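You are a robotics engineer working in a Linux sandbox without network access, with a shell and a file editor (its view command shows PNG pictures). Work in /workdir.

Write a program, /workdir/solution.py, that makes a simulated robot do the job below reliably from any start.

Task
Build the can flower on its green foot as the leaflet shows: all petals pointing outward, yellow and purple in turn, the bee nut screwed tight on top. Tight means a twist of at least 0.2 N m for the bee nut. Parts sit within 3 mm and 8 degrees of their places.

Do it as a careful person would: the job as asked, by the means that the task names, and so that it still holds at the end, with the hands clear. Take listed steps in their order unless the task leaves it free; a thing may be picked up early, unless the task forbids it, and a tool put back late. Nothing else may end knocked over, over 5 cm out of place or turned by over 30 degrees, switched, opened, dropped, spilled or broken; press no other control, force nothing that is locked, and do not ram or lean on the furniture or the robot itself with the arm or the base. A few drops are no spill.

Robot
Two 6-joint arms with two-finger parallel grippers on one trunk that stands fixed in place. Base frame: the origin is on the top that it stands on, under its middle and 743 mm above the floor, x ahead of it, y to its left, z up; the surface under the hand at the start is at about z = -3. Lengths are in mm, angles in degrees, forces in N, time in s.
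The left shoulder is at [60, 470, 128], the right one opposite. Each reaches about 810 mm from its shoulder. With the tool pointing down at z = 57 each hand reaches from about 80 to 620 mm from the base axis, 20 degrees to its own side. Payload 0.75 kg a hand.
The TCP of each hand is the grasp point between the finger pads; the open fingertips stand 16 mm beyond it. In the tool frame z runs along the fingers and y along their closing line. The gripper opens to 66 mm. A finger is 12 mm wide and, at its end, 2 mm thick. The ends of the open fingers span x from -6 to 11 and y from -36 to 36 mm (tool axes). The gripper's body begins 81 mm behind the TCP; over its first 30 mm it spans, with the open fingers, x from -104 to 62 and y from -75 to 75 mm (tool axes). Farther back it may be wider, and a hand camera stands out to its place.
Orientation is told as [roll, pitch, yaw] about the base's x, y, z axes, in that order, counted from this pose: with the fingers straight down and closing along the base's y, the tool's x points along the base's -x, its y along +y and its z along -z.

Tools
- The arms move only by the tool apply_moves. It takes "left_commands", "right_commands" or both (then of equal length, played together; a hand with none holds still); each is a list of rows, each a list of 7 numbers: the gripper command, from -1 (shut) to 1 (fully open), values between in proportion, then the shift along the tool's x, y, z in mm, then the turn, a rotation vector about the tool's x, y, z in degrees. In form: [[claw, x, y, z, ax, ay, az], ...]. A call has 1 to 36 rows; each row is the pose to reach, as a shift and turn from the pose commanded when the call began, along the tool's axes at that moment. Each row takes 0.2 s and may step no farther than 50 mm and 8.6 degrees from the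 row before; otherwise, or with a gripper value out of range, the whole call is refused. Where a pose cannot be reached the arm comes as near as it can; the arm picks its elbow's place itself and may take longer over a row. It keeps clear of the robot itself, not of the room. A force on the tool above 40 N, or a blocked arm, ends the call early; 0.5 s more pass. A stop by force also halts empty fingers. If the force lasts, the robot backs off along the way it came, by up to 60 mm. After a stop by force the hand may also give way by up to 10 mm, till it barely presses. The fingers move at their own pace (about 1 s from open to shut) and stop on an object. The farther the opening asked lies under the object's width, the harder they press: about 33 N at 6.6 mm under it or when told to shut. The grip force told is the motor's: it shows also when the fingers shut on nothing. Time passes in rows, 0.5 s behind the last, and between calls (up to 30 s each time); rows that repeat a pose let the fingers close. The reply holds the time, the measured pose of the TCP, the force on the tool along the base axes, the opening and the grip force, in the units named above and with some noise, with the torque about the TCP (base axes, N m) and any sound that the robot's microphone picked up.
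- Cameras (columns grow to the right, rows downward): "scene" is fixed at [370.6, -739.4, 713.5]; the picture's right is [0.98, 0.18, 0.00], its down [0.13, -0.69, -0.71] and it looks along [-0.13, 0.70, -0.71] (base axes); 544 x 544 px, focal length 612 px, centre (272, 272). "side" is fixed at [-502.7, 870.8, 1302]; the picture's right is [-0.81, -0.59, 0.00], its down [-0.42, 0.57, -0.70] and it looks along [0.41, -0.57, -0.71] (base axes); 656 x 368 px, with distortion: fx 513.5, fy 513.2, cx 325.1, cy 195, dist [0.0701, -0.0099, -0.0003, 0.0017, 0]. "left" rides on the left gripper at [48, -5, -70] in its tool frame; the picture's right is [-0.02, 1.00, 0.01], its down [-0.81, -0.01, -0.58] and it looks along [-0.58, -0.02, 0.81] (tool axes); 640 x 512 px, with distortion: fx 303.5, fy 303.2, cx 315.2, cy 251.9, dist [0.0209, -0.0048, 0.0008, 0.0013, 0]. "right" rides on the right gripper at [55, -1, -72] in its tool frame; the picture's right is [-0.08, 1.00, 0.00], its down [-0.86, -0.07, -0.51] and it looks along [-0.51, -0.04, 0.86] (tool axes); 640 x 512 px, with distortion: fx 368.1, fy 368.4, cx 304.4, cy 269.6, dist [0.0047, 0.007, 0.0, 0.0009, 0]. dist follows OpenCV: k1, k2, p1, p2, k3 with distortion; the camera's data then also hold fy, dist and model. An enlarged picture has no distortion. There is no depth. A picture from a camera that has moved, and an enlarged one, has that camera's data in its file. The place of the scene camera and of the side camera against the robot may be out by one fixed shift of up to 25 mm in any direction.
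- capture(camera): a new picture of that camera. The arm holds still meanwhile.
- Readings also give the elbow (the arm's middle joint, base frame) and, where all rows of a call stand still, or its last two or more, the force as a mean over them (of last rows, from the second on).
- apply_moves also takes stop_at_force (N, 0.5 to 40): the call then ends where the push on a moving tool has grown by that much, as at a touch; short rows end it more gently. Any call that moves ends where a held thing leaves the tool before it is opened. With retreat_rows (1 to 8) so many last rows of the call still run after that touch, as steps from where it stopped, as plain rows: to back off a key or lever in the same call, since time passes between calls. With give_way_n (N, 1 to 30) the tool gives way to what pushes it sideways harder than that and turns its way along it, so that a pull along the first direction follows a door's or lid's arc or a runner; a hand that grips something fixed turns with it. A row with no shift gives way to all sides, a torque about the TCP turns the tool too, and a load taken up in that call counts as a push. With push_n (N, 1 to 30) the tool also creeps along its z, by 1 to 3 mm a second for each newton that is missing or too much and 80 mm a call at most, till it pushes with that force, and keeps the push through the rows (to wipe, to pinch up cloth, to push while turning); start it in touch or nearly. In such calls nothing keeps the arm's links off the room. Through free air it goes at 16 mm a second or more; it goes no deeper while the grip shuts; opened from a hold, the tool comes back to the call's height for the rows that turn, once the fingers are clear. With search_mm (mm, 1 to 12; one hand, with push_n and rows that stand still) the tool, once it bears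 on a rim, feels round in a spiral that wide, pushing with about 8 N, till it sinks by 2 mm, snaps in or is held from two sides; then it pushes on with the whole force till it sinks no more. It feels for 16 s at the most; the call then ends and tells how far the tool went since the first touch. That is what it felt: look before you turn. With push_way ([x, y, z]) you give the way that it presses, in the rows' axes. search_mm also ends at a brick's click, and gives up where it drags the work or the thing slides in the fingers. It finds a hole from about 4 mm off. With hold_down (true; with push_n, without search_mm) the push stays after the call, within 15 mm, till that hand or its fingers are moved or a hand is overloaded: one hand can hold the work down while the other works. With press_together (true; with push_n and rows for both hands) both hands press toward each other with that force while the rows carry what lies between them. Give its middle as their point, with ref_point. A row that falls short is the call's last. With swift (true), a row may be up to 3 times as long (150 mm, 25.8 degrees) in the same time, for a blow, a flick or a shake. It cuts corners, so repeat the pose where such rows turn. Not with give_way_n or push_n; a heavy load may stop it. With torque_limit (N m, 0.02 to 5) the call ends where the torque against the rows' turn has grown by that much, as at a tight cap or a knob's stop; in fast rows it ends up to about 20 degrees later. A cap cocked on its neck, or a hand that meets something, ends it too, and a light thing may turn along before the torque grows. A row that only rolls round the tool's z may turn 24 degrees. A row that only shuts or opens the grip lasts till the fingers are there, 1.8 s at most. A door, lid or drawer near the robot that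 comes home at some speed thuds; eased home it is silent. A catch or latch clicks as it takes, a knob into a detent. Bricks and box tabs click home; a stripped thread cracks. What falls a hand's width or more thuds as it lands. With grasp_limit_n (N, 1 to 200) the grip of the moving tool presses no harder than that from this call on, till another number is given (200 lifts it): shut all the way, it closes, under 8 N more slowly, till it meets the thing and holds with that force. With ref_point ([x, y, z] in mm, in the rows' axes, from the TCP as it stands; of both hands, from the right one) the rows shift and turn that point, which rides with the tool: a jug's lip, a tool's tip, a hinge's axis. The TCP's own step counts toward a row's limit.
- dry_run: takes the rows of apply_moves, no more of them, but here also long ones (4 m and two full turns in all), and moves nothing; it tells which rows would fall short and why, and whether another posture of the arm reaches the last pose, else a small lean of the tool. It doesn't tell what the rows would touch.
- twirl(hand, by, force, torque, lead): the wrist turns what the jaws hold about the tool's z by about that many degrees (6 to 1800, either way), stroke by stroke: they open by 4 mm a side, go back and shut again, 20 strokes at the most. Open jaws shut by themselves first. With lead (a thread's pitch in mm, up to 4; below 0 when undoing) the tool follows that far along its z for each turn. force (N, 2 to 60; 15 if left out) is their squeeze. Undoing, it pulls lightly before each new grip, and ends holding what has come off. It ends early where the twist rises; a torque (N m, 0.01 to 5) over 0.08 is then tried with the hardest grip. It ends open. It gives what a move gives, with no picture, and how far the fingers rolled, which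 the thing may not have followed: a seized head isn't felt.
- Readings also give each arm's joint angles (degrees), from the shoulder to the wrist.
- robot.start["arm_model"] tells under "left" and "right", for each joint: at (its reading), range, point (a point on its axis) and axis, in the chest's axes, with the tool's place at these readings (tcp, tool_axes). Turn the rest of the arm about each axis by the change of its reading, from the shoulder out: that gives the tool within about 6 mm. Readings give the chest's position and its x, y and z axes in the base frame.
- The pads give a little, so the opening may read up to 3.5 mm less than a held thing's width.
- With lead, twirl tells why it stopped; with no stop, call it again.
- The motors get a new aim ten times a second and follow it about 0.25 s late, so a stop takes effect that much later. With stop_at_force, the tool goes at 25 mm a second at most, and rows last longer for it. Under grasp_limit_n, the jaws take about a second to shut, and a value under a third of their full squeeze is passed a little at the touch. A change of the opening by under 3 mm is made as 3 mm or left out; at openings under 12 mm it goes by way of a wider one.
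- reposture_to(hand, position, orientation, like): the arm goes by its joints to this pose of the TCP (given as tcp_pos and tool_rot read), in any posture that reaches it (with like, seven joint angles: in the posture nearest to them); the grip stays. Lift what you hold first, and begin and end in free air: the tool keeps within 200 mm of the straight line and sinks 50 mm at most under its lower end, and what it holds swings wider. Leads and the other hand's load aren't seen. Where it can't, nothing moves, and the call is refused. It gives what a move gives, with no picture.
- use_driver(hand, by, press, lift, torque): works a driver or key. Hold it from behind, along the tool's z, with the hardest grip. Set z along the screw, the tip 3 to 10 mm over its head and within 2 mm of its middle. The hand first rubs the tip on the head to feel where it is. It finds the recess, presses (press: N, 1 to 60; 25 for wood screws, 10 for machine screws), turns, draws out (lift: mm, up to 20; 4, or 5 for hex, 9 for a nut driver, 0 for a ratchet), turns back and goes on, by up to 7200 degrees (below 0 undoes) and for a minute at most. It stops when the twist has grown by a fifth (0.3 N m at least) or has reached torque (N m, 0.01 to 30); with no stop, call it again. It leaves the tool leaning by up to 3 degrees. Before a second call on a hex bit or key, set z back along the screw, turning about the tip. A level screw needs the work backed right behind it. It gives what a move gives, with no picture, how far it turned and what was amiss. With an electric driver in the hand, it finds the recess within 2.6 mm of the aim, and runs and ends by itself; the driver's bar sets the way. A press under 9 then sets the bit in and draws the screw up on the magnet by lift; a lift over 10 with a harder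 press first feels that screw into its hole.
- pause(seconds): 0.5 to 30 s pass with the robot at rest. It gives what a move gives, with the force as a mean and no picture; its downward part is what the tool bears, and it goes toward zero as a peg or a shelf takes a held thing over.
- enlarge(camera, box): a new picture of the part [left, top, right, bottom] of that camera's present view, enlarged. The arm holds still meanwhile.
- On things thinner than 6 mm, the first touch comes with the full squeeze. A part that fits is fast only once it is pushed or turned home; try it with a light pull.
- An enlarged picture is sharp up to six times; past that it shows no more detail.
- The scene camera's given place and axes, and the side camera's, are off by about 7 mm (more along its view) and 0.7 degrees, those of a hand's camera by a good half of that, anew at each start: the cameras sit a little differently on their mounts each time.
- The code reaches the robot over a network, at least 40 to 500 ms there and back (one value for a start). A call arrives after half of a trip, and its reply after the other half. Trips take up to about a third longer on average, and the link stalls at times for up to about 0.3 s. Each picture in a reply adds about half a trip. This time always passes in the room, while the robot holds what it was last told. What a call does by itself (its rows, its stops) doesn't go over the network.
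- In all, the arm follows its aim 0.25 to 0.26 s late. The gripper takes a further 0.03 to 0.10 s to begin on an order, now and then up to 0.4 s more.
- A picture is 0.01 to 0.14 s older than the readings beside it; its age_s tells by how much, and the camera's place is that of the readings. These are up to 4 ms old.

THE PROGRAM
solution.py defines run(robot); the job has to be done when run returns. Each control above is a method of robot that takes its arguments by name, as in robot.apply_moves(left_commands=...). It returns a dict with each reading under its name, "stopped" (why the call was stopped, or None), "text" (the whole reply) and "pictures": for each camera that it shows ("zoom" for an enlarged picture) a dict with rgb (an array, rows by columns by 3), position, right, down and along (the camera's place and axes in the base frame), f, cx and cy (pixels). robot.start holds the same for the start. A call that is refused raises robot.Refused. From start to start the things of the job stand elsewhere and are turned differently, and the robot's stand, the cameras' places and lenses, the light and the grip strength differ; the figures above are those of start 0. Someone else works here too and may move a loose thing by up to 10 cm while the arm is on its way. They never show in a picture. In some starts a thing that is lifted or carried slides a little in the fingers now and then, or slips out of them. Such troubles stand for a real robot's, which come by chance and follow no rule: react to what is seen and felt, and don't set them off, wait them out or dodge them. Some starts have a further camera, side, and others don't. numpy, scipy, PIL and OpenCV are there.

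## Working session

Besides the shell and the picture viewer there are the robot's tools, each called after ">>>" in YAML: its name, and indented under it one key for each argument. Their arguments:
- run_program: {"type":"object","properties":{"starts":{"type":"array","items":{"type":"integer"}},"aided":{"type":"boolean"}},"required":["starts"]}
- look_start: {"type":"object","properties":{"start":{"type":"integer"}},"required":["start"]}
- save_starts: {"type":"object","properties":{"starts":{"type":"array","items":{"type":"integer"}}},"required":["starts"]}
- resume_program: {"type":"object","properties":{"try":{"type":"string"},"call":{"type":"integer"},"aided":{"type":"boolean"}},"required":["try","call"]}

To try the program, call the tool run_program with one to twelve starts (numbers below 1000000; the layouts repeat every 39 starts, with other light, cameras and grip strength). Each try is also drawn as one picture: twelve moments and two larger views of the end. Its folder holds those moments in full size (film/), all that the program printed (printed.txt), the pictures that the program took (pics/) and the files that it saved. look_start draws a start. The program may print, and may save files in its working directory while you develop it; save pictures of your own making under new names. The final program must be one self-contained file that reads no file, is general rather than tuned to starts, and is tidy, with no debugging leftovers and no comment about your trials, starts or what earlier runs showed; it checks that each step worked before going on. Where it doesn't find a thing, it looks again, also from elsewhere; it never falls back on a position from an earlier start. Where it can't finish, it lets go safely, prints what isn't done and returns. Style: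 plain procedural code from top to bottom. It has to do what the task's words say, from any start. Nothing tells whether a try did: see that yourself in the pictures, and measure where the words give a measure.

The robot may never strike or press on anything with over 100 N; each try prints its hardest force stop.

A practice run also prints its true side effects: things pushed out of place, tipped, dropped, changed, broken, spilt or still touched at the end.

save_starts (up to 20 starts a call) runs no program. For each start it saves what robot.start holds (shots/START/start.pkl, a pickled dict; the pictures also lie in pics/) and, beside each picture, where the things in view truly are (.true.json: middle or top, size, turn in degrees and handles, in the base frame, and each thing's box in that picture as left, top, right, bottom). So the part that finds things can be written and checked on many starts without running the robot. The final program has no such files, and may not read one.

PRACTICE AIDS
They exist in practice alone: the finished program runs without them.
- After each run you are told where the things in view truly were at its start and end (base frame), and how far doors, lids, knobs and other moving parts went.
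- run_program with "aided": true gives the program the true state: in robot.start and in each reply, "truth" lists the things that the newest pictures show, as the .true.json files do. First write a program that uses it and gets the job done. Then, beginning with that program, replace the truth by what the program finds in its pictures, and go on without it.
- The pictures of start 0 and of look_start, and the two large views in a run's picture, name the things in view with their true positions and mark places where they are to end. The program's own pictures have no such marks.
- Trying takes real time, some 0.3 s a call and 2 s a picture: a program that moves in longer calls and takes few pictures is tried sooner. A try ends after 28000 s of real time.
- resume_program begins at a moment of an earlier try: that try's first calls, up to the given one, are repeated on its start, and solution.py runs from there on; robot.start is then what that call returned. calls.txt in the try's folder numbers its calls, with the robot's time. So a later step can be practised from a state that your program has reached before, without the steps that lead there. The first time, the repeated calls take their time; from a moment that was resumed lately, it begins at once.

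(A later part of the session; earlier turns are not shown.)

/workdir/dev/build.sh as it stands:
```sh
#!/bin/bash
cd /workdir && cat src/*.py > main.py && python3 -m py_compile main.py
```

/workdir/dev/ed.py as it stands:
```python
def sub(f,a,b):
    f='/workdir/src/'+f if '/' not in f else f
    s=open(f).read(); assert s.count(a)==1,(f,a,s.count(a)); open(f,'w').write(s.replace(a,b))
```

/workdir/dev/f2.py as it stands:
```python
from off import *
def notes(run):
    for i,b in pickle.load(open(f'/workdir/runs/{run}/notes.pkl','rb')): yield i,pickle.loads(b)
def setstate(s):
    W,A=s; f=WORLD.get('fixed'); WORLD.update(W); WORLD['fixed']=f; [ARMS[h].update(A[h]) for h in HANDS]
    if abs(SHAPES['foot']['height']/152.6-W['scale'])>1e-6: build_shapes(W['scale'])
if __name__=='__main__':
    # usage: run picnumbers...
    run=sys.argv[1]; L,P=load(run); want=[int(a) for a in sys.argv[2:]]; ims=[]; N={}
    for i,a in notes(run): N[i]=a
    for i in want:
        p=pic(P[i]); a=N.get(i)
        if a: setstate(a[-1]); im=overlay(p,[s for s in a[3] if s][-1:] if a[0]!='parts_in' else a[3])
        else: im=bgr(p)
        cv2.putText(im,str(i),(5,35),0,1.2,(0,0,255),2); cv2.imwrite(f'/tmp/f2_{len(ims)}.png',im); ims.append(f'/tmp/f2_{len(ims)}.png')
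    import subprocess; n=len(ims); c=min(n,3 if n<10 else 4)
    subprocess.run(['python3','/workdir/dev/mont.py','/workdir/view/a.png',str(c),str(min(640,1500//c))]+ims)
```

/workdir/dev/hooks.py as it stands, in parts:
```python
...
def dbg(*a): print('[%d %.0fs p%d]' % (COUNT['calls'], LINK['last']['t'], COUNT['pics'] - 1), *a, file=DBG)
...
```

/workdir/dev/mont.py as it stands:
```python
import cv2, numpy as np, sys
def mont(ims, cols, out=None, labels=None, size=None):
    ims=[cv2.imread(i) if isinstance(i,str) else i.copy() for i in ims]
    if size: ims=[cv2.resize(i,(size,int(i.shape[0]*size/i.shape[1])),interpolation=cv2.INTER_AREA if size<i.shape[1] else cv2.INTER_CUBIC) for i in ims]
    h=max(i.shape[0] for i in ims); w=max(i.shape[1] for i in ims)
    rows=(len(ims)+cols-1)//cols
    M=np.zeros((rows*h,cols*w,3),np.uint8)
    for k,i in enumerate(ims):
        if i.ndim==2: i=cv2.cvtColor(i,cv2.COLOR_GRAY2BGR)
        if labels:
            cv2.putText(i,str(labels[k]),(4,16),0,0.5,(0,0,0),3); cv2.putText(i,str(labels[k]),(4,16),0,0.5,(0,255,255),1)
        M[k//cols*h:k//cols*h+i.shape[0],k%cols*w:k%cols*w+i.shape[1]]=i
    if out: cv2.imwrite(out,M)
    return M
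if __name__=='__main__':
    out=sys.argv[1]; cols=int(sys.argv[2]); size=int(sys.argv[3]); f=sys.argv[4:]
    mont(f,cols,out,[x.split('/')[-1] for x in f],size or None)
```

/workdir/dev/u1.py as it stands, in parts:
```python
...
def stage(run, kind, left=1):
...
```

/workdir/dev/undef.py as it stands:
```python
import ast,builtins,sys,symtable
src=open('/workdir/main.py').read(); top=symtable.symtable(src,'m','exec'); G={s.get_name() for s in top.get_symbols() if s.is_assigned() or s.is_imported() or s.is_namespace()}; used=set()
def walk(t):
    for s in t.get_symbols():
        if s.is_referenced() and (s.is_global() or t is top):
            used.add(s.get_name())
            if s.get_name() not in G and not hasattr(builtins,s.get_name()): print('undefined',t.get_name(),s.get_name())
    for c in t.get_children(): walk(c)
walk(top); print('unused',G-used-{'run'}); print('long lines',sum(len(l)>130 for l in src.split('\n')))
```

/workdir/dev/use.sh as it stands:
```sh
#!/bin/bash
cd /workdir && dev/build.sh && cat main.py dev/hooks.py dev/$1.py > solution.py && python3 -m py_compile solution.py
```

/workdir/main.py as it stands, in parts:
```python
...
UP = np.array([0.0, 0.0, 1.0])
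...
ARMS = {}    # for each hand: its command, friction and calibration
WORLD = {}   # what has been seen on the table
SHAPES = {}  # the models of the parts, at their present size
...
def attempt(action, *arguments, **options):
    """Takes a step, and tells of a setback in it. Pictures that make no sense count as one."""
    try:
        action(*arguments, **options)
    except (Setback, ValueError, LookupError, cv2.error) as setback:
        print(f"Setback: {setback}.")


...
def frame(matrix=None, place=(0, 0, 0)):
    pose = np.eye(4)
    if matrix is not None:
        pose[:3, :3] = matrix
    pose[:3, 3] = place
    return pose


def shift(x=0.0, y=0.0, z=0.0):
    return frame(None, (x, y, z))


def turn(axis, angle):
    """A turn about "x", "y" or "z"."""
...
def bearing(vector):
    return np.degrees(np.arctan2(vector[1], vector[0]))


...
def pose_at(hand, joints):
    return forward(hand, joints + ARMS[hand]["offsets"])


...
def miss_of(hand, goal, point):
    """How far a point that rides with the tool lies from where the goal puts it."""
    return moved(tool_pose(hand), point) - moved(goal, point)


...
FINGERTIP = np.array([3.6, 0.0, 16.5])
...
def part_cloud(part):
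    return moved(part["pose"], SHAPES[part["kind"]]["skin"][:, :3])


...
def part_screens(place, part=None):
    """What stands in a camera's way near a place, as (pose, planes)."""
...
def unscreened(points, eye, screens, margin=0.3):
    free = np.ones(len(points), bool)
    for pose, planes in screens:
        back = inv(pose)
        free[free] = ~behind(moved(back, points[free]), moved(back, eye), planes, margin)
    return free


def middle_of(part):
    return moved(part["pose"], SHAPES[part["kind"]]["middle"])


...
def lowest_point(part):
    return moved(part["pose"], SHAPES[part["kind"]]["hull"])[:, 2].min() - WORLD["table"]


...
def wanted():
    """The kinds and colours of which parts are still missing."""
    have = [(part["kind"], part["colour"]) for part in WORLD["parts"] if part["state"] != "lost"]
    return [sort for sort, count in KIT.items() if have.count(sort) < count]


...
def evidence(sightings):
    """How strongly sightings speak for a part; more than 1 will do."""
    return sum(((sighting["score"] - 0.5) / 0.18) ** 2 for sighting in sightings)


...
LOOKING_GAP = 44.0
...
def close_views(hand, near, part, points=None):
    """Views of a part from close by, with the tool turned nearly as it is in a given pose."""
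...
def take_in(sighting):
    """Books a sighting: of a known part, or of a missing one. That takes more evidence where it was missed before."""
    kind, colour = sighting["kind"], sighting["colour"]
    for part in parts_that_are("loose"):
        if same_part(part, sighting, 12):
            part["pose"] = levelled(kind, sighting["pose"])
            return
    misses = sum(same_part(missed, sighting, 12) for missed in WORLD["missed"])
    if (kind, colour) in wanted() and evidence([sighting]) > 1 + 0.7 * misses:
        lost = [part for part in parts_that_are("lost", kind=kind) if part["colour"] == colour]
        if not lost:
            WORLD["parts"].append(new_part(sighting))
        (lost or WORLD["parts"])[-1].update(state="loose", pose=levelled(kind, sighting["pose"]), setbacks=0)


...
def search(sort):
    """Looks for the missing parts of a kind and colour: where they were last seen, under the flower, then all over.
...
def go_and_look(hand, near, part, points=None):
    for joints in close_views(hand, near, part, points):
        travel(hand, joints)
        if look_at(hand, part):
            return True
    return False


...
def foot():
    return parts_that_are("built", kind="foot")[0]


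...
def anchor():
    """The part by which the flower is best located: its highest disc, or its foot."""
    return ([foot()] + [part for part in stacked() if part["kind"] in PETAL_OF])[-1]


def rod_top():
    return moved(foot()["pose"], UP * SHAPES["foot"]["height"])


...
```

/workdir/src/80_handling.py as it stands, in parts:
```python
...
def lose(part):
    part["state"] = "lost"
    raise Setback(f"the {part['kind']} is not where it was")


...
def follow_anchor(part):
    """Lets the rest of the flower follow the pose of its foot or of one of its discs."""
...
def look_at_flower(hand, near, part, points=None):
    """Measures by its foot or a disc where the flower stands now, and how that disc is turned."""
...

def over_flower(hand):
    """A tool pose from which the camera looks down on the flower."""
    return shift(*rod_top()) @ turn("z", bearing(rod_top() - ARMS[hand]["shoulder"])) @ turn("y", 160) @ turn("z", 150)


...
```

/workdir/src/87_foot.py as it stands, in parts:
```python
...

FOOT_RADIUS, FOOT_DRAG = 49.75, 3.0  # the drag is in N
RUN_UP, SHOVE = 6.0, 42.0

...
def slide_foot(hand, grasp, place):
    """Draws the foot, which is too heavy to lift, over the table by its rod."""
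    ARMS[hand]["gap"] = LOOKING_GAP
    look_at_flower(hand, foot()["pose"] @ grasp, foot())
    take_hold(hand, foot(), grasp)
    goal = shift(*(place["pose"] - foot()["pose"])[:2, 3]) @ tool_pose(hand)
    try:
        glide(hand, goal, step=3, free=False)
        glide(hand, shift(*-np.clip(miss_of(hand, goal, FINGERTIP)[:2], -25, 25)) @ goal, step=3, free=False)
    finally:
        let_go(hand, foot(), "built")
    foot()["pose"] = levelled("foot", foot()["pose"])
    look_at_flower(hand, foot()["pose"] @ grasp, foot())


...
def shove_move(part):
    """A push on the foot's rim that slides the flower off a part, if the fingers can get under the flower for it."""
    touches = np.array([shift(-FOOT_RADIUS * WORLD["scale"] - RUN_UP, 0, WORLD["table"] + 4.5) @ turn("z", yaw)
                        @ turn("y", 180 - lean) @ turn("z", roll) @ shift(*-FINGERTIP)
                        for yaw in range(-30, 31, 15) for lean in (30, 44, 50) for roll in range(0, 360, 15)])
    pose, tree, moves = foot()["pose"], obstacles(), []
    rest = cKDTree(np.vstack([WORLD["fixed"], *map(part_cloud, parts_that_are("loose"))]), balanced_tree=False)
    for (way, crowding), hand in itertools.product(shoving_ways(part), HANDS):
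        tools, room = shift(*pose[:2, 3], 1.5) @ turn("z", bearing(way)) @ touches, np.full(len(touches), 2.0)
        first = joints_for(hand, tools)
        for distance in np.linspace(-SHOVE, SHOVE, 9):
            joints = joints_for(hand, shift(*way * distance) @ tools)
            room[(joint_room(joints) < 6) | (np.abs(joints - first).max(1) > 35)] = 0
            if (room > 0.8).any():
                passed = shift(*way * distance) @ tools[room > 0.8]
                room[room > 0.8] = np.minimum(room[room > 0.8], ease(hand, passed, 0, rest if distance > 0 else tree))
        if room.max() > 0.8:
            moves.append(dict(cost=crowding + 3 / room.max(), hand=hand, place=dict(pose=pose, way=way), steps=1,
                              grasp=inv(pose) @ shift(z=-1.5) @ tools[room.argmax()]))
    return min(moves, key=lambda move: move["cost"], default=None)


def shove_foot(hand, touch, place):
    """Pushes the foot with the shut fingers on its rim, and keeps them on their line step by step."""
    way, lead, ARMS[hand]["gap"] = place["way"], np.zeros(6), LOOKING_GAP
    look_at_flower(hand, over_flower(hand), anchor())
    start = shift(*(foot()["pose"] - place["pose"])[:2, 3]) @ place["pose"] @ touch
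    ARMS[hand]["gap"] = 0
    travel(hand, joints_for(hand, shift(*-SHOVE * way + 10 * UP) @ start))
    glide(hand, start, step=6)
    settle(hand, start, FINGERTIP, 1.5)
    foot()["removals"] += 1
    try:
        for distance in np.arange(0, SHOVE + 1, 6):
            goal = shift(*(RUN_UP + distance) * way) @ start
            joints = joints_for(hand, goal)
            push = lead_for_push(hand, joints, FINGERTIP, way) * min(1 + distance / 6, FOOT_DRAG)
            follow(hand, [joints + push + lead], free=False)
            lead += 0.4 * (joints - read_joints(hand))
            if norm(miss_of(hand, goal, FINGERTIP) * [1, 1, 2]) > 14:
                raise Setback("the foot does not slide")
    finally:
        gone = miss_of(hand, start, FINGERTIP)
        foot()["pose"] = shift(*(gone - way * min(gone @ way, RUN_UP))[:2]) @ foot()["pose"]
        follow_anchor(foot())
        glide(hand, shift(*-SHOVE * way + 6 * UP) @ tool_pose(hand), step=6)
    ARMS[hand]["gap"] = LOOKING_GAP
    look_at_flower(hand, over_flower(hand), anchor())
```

```bash
cd /workdir/dev && cat > /tmp/e.py <<'E'
from ed import sub
sub('87_foot.py','''FOOT_RADIUS, FOOT_DRAG = 49.75, 3.0  # the drag is in N
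RUN_UP, SHOVE = 6.0, 42.0''','''FOOT_RADIUS, FOOT_DRAG = 49.75, 2.2  # the drag is in N
STAND_OFF, RUN_UP, SHOVE = 42.0, 6.0, 32.0''')
sub('87_foot.py','np.linspace(-SHOVE, SHOVE, 9)','np.linspace(-STAND_OFF, SHOVE, 8)')
sub('87_foot.py','''            moves.append(dict(cost=crowding + 3 / room.max(), hand=hand, place=dict(pose=pose, way=way), steps=1,
                              grasp=inv(pose) @ shift(z=-1.5) @ tools[room.argmax()]))''','''            moves.append(dict(cost=crowding + 3 / room.max(), hand=hand, place=dict(pose=pose, way=way, frees=part),
                              grasp=inv(pose) @ shift(z=-1.5) @ tools[room.argmax()], steps=1))''')
sub('87_foot.py','rest if distance > 0 else tree','rest if distance > 1 else tree')
sub('87_foot.py','shift(*-SHOVE * way + 10 * UP)','shift(*10 * UP - STAND_OFF * way)')
sub('87_foot.py','shift(*-SHOVE * way + 6 * UP)','shift(*6 * UP - STAND_OFF * way)')
sub('87_foot.py','np.arange(0, SHOVE + 1, 6)','np.linspace(0, SHOVE, 7)')
sub('87_foot.py','min(1 + distance / 6, FOOT_DRAG)','min(1 + distance / 9, FOOT_DRAG)')
sub('87_foot.py','''            if norm(miss_of(hand, goal, FINGERTIP) * [1, 1, 2]) > 14:
''','''            miss = miss_of(hand, goal, FINGERTIP)
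            if norm((miss - 0.5 * way * (miss @ way)) * [1, 1, 2]) > 12:
''')
sub('87_foot.py','''    ARMS[hand]["gap"] = LOOKING_GAP
    look_at_flower(hand, over_flower(hand), anchor())
''','''    ARMS[hand]["gap"] = LOOKING_GAP
    attempt(look_at_flower, hand, over_flower(hand), anchor())
    if not go_and_look(hand, tool_over(hand, middle_of(place["frees"])), place["frees"]):
        lose(place["frees"])
''')
sub('80_handling.py','''def over_flower(hand):
    """A tool pose from which the camera looks down on the flower."""
    return shift(*rod_top()) @ turn("z", bearing(rod_top() - ARMS[hand]["shoulder"])) @ turn("y", 160) @ turn("z", 150)
''','''def tool_over(hand, place):
    """A tool pose from which the camera looks down on a place."""
    return shift(*place) @ turn("z", bearing(place - ARMS[hand]["shoulder"])) @ turn("y", 160) @ turn("z", 150)


def over_flower(hand):
    return tool_over(hand, rod_top())
''')
E
python3 - < /tmp/e.py && ./build.sh && python3 undef.py && cat > u5.py <<'E'
from u1 import *
rng=np.random.default_rng(2)
for s in sys.argv[1:]:
  for kind in ('small petal','small petal','large petal'):
        part=stage('053_start'+s,kind); c=foot()['pose'][:3,3].copy()
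        while True:
            name=rng.choice(list(SHAPES[kind]['rests'])); az=rng.uniform(0,360)
            part['pose']=shift(*c[:2],WORLD['table'])@turn('z',az)@shift(rng.uniform(55,90))@turn('z',rng.uniform(0,360))@SHAPES[kind]['rests'][name]
            if 50<norm((part_cloud(part)-c)[:,:2],axis=1).min()<56: break
        m=shove_move(part)
        if not m: print('none'); continue
        h=m['hand']; ARMS[h]['gap']=LOOKING_GAP; start=foot()['pose']@m['grasp']
        foot()['pose']=shift(*32*m['place']['way'])@foot()['pose']; follow_anchor(foot()); out=[]
        pts=part_cloud(part)[::10]
        for near in (tool_over(h,middle_of(part)),frame(start[:3,:3],middle_of(part)+20*UP)):
            try: out.append([round(unscreened(pts,(pose_at(h,q)@ARMS[h]['mount'])[:3,3],part_screens(pts.mean(0),part)).mean(),2).item() for q in close_views(h,near,part)])
            except Setback: out.append(None)
        print(s,kind[:5],name,out)
E
python3 u5.py 72 74 75 76 80
```

```text
unused {'change', 'SURVEY'}
long lines 0
72 small over [[1.0, 1.0, 1.0], [1.0, 1.0, 1.0]]
72 small left side [[1.0, 1.0, 1.0], [1.0, 1.0, 1.0]]
72 large upright [[1.0, 1.0, 1.0], [1.0, 1.0, 1.0]]
74 small over [[1.0, 1.0, 1.0], [1.0, 1.0, 1.0]]
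74 small upright [[1.0, 1.0, 1.0], [1.0, 1.0, 1.0]]
74 large right side [[1.0, 1.0, 1.0], [1.0, 1.0, 1.0]]
75 small upright [[1.0, 1.0, 1.0], [1.0, 1.0, 1.0]]
75 small upright [[1.0, 1.0, 1.0], [1.0, 1.0, 1.0]]
75 large over [[1.0, 1.0, 1.0], [1.0, 1.0, 1.0]]
76 small upright [[1.0, 1.0, 1.0], [1.0, 1.0, 1.0]]
76 small left side [[1.0, 1.0, 1.0], [1.0, 1.0, 1.0]]
76 large on its tab [[1.0, 1.0, 1.0], [1.0, 1.0, 1.0]]
80 small on its tab [[1.0, 1.0, 1.0], [1.0, 1.0, 1.0]]
80 small right side [[1.0, 1.0, 1.0], [1.0, 1.0, 1.0]]
80 large right side [[1.0, 1.0, 1.0], [1.0, 1.0, 1.0]]
```

```bash
cd /workdir && dev/use.sh w1 && echo ok
```

```text
ok
```

>>> resume_program:
  try: "054_start1003"
  call: 1467

```text
start 1003: the program ran to its end; ended at 4583 s after 1207 calls; force stops 0; side effects: none; picture: runs/058_start1003/film.png
truly, at the start (base frame, mm): flower foot middle [340.0, 56.0, 68.0], turned -96.0 degrees; long stem bead middle [432.0, 51.0, 4.0], turned 111.0 degrees; pair of leaves middle [381.0, -76.0, -1.0], turned -80.0 degrees; long stem bead middle [307.0, 149.0, 4.0], turned -136.0 degrees; large slotted disc middle [188.0, -117.0, 4.0], turned 24.0 degrees; spacer bead middle [248.0, 369.0, 0.0], turned -162.0 degrees; small slotted disc middle [454.0, 167.0, 4.0], turned 118.0 degrees; domed bead middle [306.0, -48.0, -1.0], turned 91.0 degrees; large petal middle [441.0, -35.0, -5.0], turned -98.0 degrees; large petal middle [315.0, -112.0, -5.0], turned -132.0 degrees; large petal middle [390.0, -317.0, -5.0], turned -78.0 degrees; large petal middle [572.0, -223.0, -5.0], turned -84.0 degrees; large petal middle [309.0, -229.0, 3.0], turned 151.0 degrees; large petal middle [475.0, -257.0, 3.0], turned -9.0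 degrees; small petal middle [165.0, 267.0, 4.0], turned 172.0 degrees; small petal middle [240.0, 55.0, 4.0], turned 44.0 degrees
truly, at the end (base frame, mm): flower foot middle [403.0, 130.0, 68.0], turned -90.0 degrees; long stem bead middle [403.0, 129.0, 22.0], turned -40.0 degrees; pair of leaves middle [403.0, 130.0, 38.0], turned -143.0 degrees; long stem bead middle [403.0, 130.0, 55.0], turned -77.0 degrees; large slotted disc middle [403.0, 129.0, 76.0], turned 30.0 degrees; spacer bead middle [403.0, 130.0, 94.0], turned -161.0 degrees; small slotted disc middle [403.0, 129.0, 111.0], turned 180.0 degrees; domed bead middle [403.0, 130.0, 128.0], turned 99.0 degrees; large petal middle [351.0, 99.0, 79.0], turned -150.0 degrees; large petal middle [456.0, 160.0, 79.0], turned 30.0 degrees; large petal middle [403.0, 190.0, 79.0], turned 90.0 degrees; large petal middle [403.0, 69.0, 79.0], turned -90.0 degrees; large petal middle [456.0, 99.0, 79.0], turned -30.0 degrees; large petal middle [350.0, 159.0, 79.0], turned 151.0 degrees; small petal middle [357.0, 130.0, 112.0], turned 180.0 degrees; small petal middle [380.0, 169.0, 112.0], turned 120.0 degrees
RuntimeError('too long')
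{'calls': 1207, 'pics': 757} 4627 460
```

```bash
cd /workdir && grep -n "too long" dev/hooks.py | cut -c1-200; grep -E "MOVE foot|MOVE large|SETBACK|ERROR|SEARCH|SCREW|MOVE bee" runs/058_start1003/dbg.txt | cut -c1-125 | head -50; grep shove runs/058_start1003/dbg.txt | sed 's/.*shove//; s/\] \[.*/]/' | tr -d '\n' | cut -c1-700; echo; tail -22 runs/058_start1003/dbg.txt | head -6 | cut -c1-130
```

```text
125:    if time.time() - T0 > 4500: raise RuntimeError('too long')
[11 2592s p5] SETBACK look_at_flower the flower has been moved
[26 2596s p19] SEARCH ('large petal', 'purple') None calls 24
[44 2634s p35] SEARCH ('large petal', 'yellow') None calls 18
[53 2673s p43] SEARCH ('spacer', 'white') None calls 9
[262 2982s p232] SEARCH ('small disc', 'wood') None calls 209
[262 2982s p232] MOVE large petal yellow loose [ 494. -172.   21.] tilt 50 7.4 r az 105 lean -35 steps 1 5
[268 3006s p235] STEP-SETBACK the large petal is not where it was
[346 3174s p304] SEARCH ('large petal', 'yellow') None calls 78
[346 3174s p304] MOVE large petal yellow loose [372.  40.  75.] tilt 1 0.0 l az 0 lean -0 steps 1 5
[365 3247s p306] MOVE large petal yellow held [373.  40.  75.] tilt 0 0.0 l az 1 lean -0 steps 1 5
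[379 3268s p311] MOVE foot green built [342.  55.  -8.] tilt 0 15.2 l az -97 lean -50 steps 1 
[395 3304s p314] MOVE foot green built [370.  33.  -7.] tilt 0 6.7 r az 38 lean -46 steps 1 
[414 3354s p317] MOVE foot green built [380.  65.  -8.] tilt 0 4.1 r az 41 lean -46 steps 1 
[430 3393s p320] MOVE foot green built [399.  95.  -8.] tilt 0 1.7 r az 9 lean -31 steps 1 
[448 3430s p324] MOVE large petal purple loose [279.  69.  -1.] tilt 91 4.8 r az 90 lean -74 steps 1 [ 150. -220.   74.]
[460 3451s p326] MOVE large petal purple held [279.  69.  -1.] tilt 90 2.0 r az 88 lean -72 steps 1 [ 150. -220.   74.]
[478 3487s p330] MOVE large petal purple held [ 153. -219.   70.] tilt 40 0.0 l az -180 lean -1 steps 1 2
[797 4020s p414] STEP-SETBACK there is no way to get a bee to its place
[797 4020s p414] STEP-SETBACK there is no way to get a bee to its place
[797 4020s p414] MOVE bee brass loose [294. 248.  18.] tilt 149 0.0 l az -52 lean 153 steps 0 
[803 4032s p417] STEP-SETBACK the bee is not where it was
[822 4046s p433] SEARCH ('bee', 'brass') None calls 19
[822 4046s p433] MOVE bee brass loose [406. 189.  77.] tilt 42 13.5 l az -165 lean -54 steps 2 
[828 4071s p436] STEP-SETBACK the bee is not where it was
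[913 4171s p510] SEARCH ('bee', 'brass') None calls 85
[913 4171s p510] MOVE bee brass loose [481. 269.  28.] tilt 133 18.6 l az 105 lean 108 steps 3 
[924 4208s p512] STEP-SETBACK the bee is not held well
[926 4211s p512] STEP-SETBACK the bee has slipped out of the fingers
[1013 4318s p587] SEARCH ('bee', 'brass') None calls 87
[1013 4318s p587] MOVE bee brass loose [341. 188.  84.] tilt 51 0.0 l az 0 lean -0 steps 1 
[1020 4343s p590] STEP-SETBACK the bee is not where it was
[1207 4576s p756] SEARCH ('bee', 'brass') None calls 187
 0.0 [-2.5 -0.1  0.6] 5.333333333333333 [-2.9 -2.6  1.3] 10.666666666666666 [-2.6 -1.   0.6] 16.0 [0.9 0.  0.5] 21.333333333333332 [0.6 1.1 0.5] 26.666666666666664 [0.8 0.1 0.7] 32.0 [ 0.4 -0.5  0.7] 0.0 [ 1.9 -1.9 -0.2] 5.333333333333333 [ 1.  -1.1 -0.3] 10.666666666666666 [ 0.4 -1.4  0.1] 16.0 [ 1.6 -1.  -0.2] 21.333333333333332 [-1.1 -0.  -0.3] 26.666666666666664 [-0.1  0.2 -0.1] 32.0 [ 1.  -1.7 -0.3] 0.0 [-1.7  0.3 -0.2] 5.333333333333333 [-1.1 -0.1 -0.2] 10.666666666666666 [ 0.4  0.1 -0.1] 16.0 [ 1.7 -0.6  0.3] 21.333333333333332 [ 2.6 -0.9 -0.2] 26.666666666666664 [ 1.3 -0.9 -0.3] 32.0 [ 0.8 -0.8  0.4] 0.0 [ 3.2 -3.3 -0.7] 5.333333333333333 [ 4.4 -1.8  0.7] 10.666666666666666 [ 5.3 -3.

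[1022 4351s p591]   look_at small disc True ['0.95/0.21'] [0.2 0.2 0. ] [-0.  -0.1 -2. ]
[1059 4388s p623] LOOK_FOR [(np.float64(0.5609756097560976), array([352.74, 151.1 , 123.99]))]
[1070 4407s p633] LOOK_FOR [(np.float64(0.6133333333333333), array([352.25, 181.19, 129.06]))]
[1142 4489s p698] LOOK_FOR [(np.float64(0.6774193548387096), array([ 213.06, -220.1 ,   -4.52]))]
[1200 4562s p750] LOOK_FOR [(np.float64(0.5789473684210527), array([-101.36,  222.03,  -10.91]))]
[1207 4576s p756] LOOK_FOR [(np.float64(0.7706422018348624), array([489.49, -23.08,  -0.1 ]))]
```

```bash
cd /workdir; sed -n '/^def evidence/,/^def /p' src/*.py | head -6; cd dev && cat > u6.py <<'E'
from f2 import *
import re
# sightings taken in after a search: score, height over the table, and whether the next pick confirmed them
for run in sys.argv[1:]:
    lines=open(f'/workdir/runs/{run}/dbg.txt').read().split('\n'); S=[]
    for i,l in enumerate(lines):
        m=re.search(r'LOOK_FOR \[\(np.float64\(([\d.]+)\), array\((\[.*?\])',l)
        if m: S.append((float(m.group(1)),np.array(eval(m.group(2)))))
        m=re.search(r'MOVE (.*) loose \[(.*?)\] tilt (\d+)',l)
        if m:
            p=np.array(m.group(2).split(),float); hit=[s for s in S if norm(s[1]-p)<1.2]
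            if hit:
                S=[s for s in S if s is not hit[-1]]
                nxt=next((x for x in lines[i+1:] if 'SETBACK' in x or ' held [' in x),'')
                print(run[:3],run[9:],m.group(1)[:11],'z',p[2],'tilt',m.group(3),'%.2f'%hit[-1][0],'REAL' if ' held [' in nxt else 'false')
E
python3 u6.py $(cd ../runs; ls -d 05[01236789]_start*)
```

```text
def evidence(sightings):
    """How strongly sightings speak for a part; more than 1 will do."""
    return sum(((sighting["score"] - 0.5) / 0.18) ** 2 for sighting in sightings)


def survey():
050 42 small petal z 13.0 tilt 25 0.77 REAL
050 48 small petal z 113.0 tilt 0 0.90 REAL
050 92 large petal z -2.0 tilt 91 0.85 REAL
051 52 bee brass z -5.0 tilt 0 0.74 false
051 52 bee brass z -4.0 tilt 0 0.78 false
051 52 bee brass z -5.0 tilt 0 0.65 false
051 52 bee brass z -5.0 tilt 0 0.72 false
051 55 small petal z -0.0 tilt 91 0.83 REAL
051 56 small disc  z -7.0 tilt 0 0.95 REAL
051 59 bee brass z -1.0 tilt 0 0.72 REAL
052 60 large petal z 7.0 tilt 90 0.82 REAL
052 65 small disc  z 13.0 tilt 25 0.68 false
052 65 small disc  z 20.0 tilt 39 0.76 false
052 70 leaves gree z -5.0 tilt 0 0.84 REAL
053 80 bee brass z 2.0 tilt 0 0.74 REAL
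053 84 large disc  z 14.0 tilt 24 0.89 REAL
057 1006 small petal z -2.0 tilt 90 0.79 REAL
058 1003 large petal z 21.0 tilt 50 0.76 false
058 1003 large petal z 75.0 tilt 1 0.94 REAL
058 1003 small disc  z -7.0 tilt 0 0.95 REAL
058 1003 bee brass z 77.0 tilt 42 0.73 false
058 1003 bee brass z 28.0 tilt 133 0.73 false
058 1003 bee brass z 84.0 tilt 51 0.71 false
```

```bash
cd /workdir/dev && cat > /tmp/e.py <<'E'
from ed import sub
s=open('/workdir/src/65_looking.py').read()
if 'perched' not in s:
    sub('65_looking.py','''    """Books a sighting: of a known part, or of a missing one. That takes more evidence where it was missed before."""''','''    """Books a sighting: of a known part, or of a missing one.

    That takes more evidence where the part was missed before, or where it seems to be perched on something.
    """''')
    sub('65_looking.py','''    if (kind, colour) in wanted() and evidence([sighting]) > 1 + 0.7 * misses:''','''    perched = "petal" not in kind and lowest_point(sighting) > 6
    if (kind, colour) in wanted() and evidence([sighting]) > 1 + 0.7 * misses + perched:''')
E
python3 - < /tmp/e.py && ./build.sh && python3 undef.py && cd .. && rm -rf old/src_v17 && cp -r src old/src_v17 && cp main.py solution.py && grep -cE "pickle|truth|dbg" solution.py
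```

```text
unused {'SURVEY', 'change'}
long lines 0
0
```

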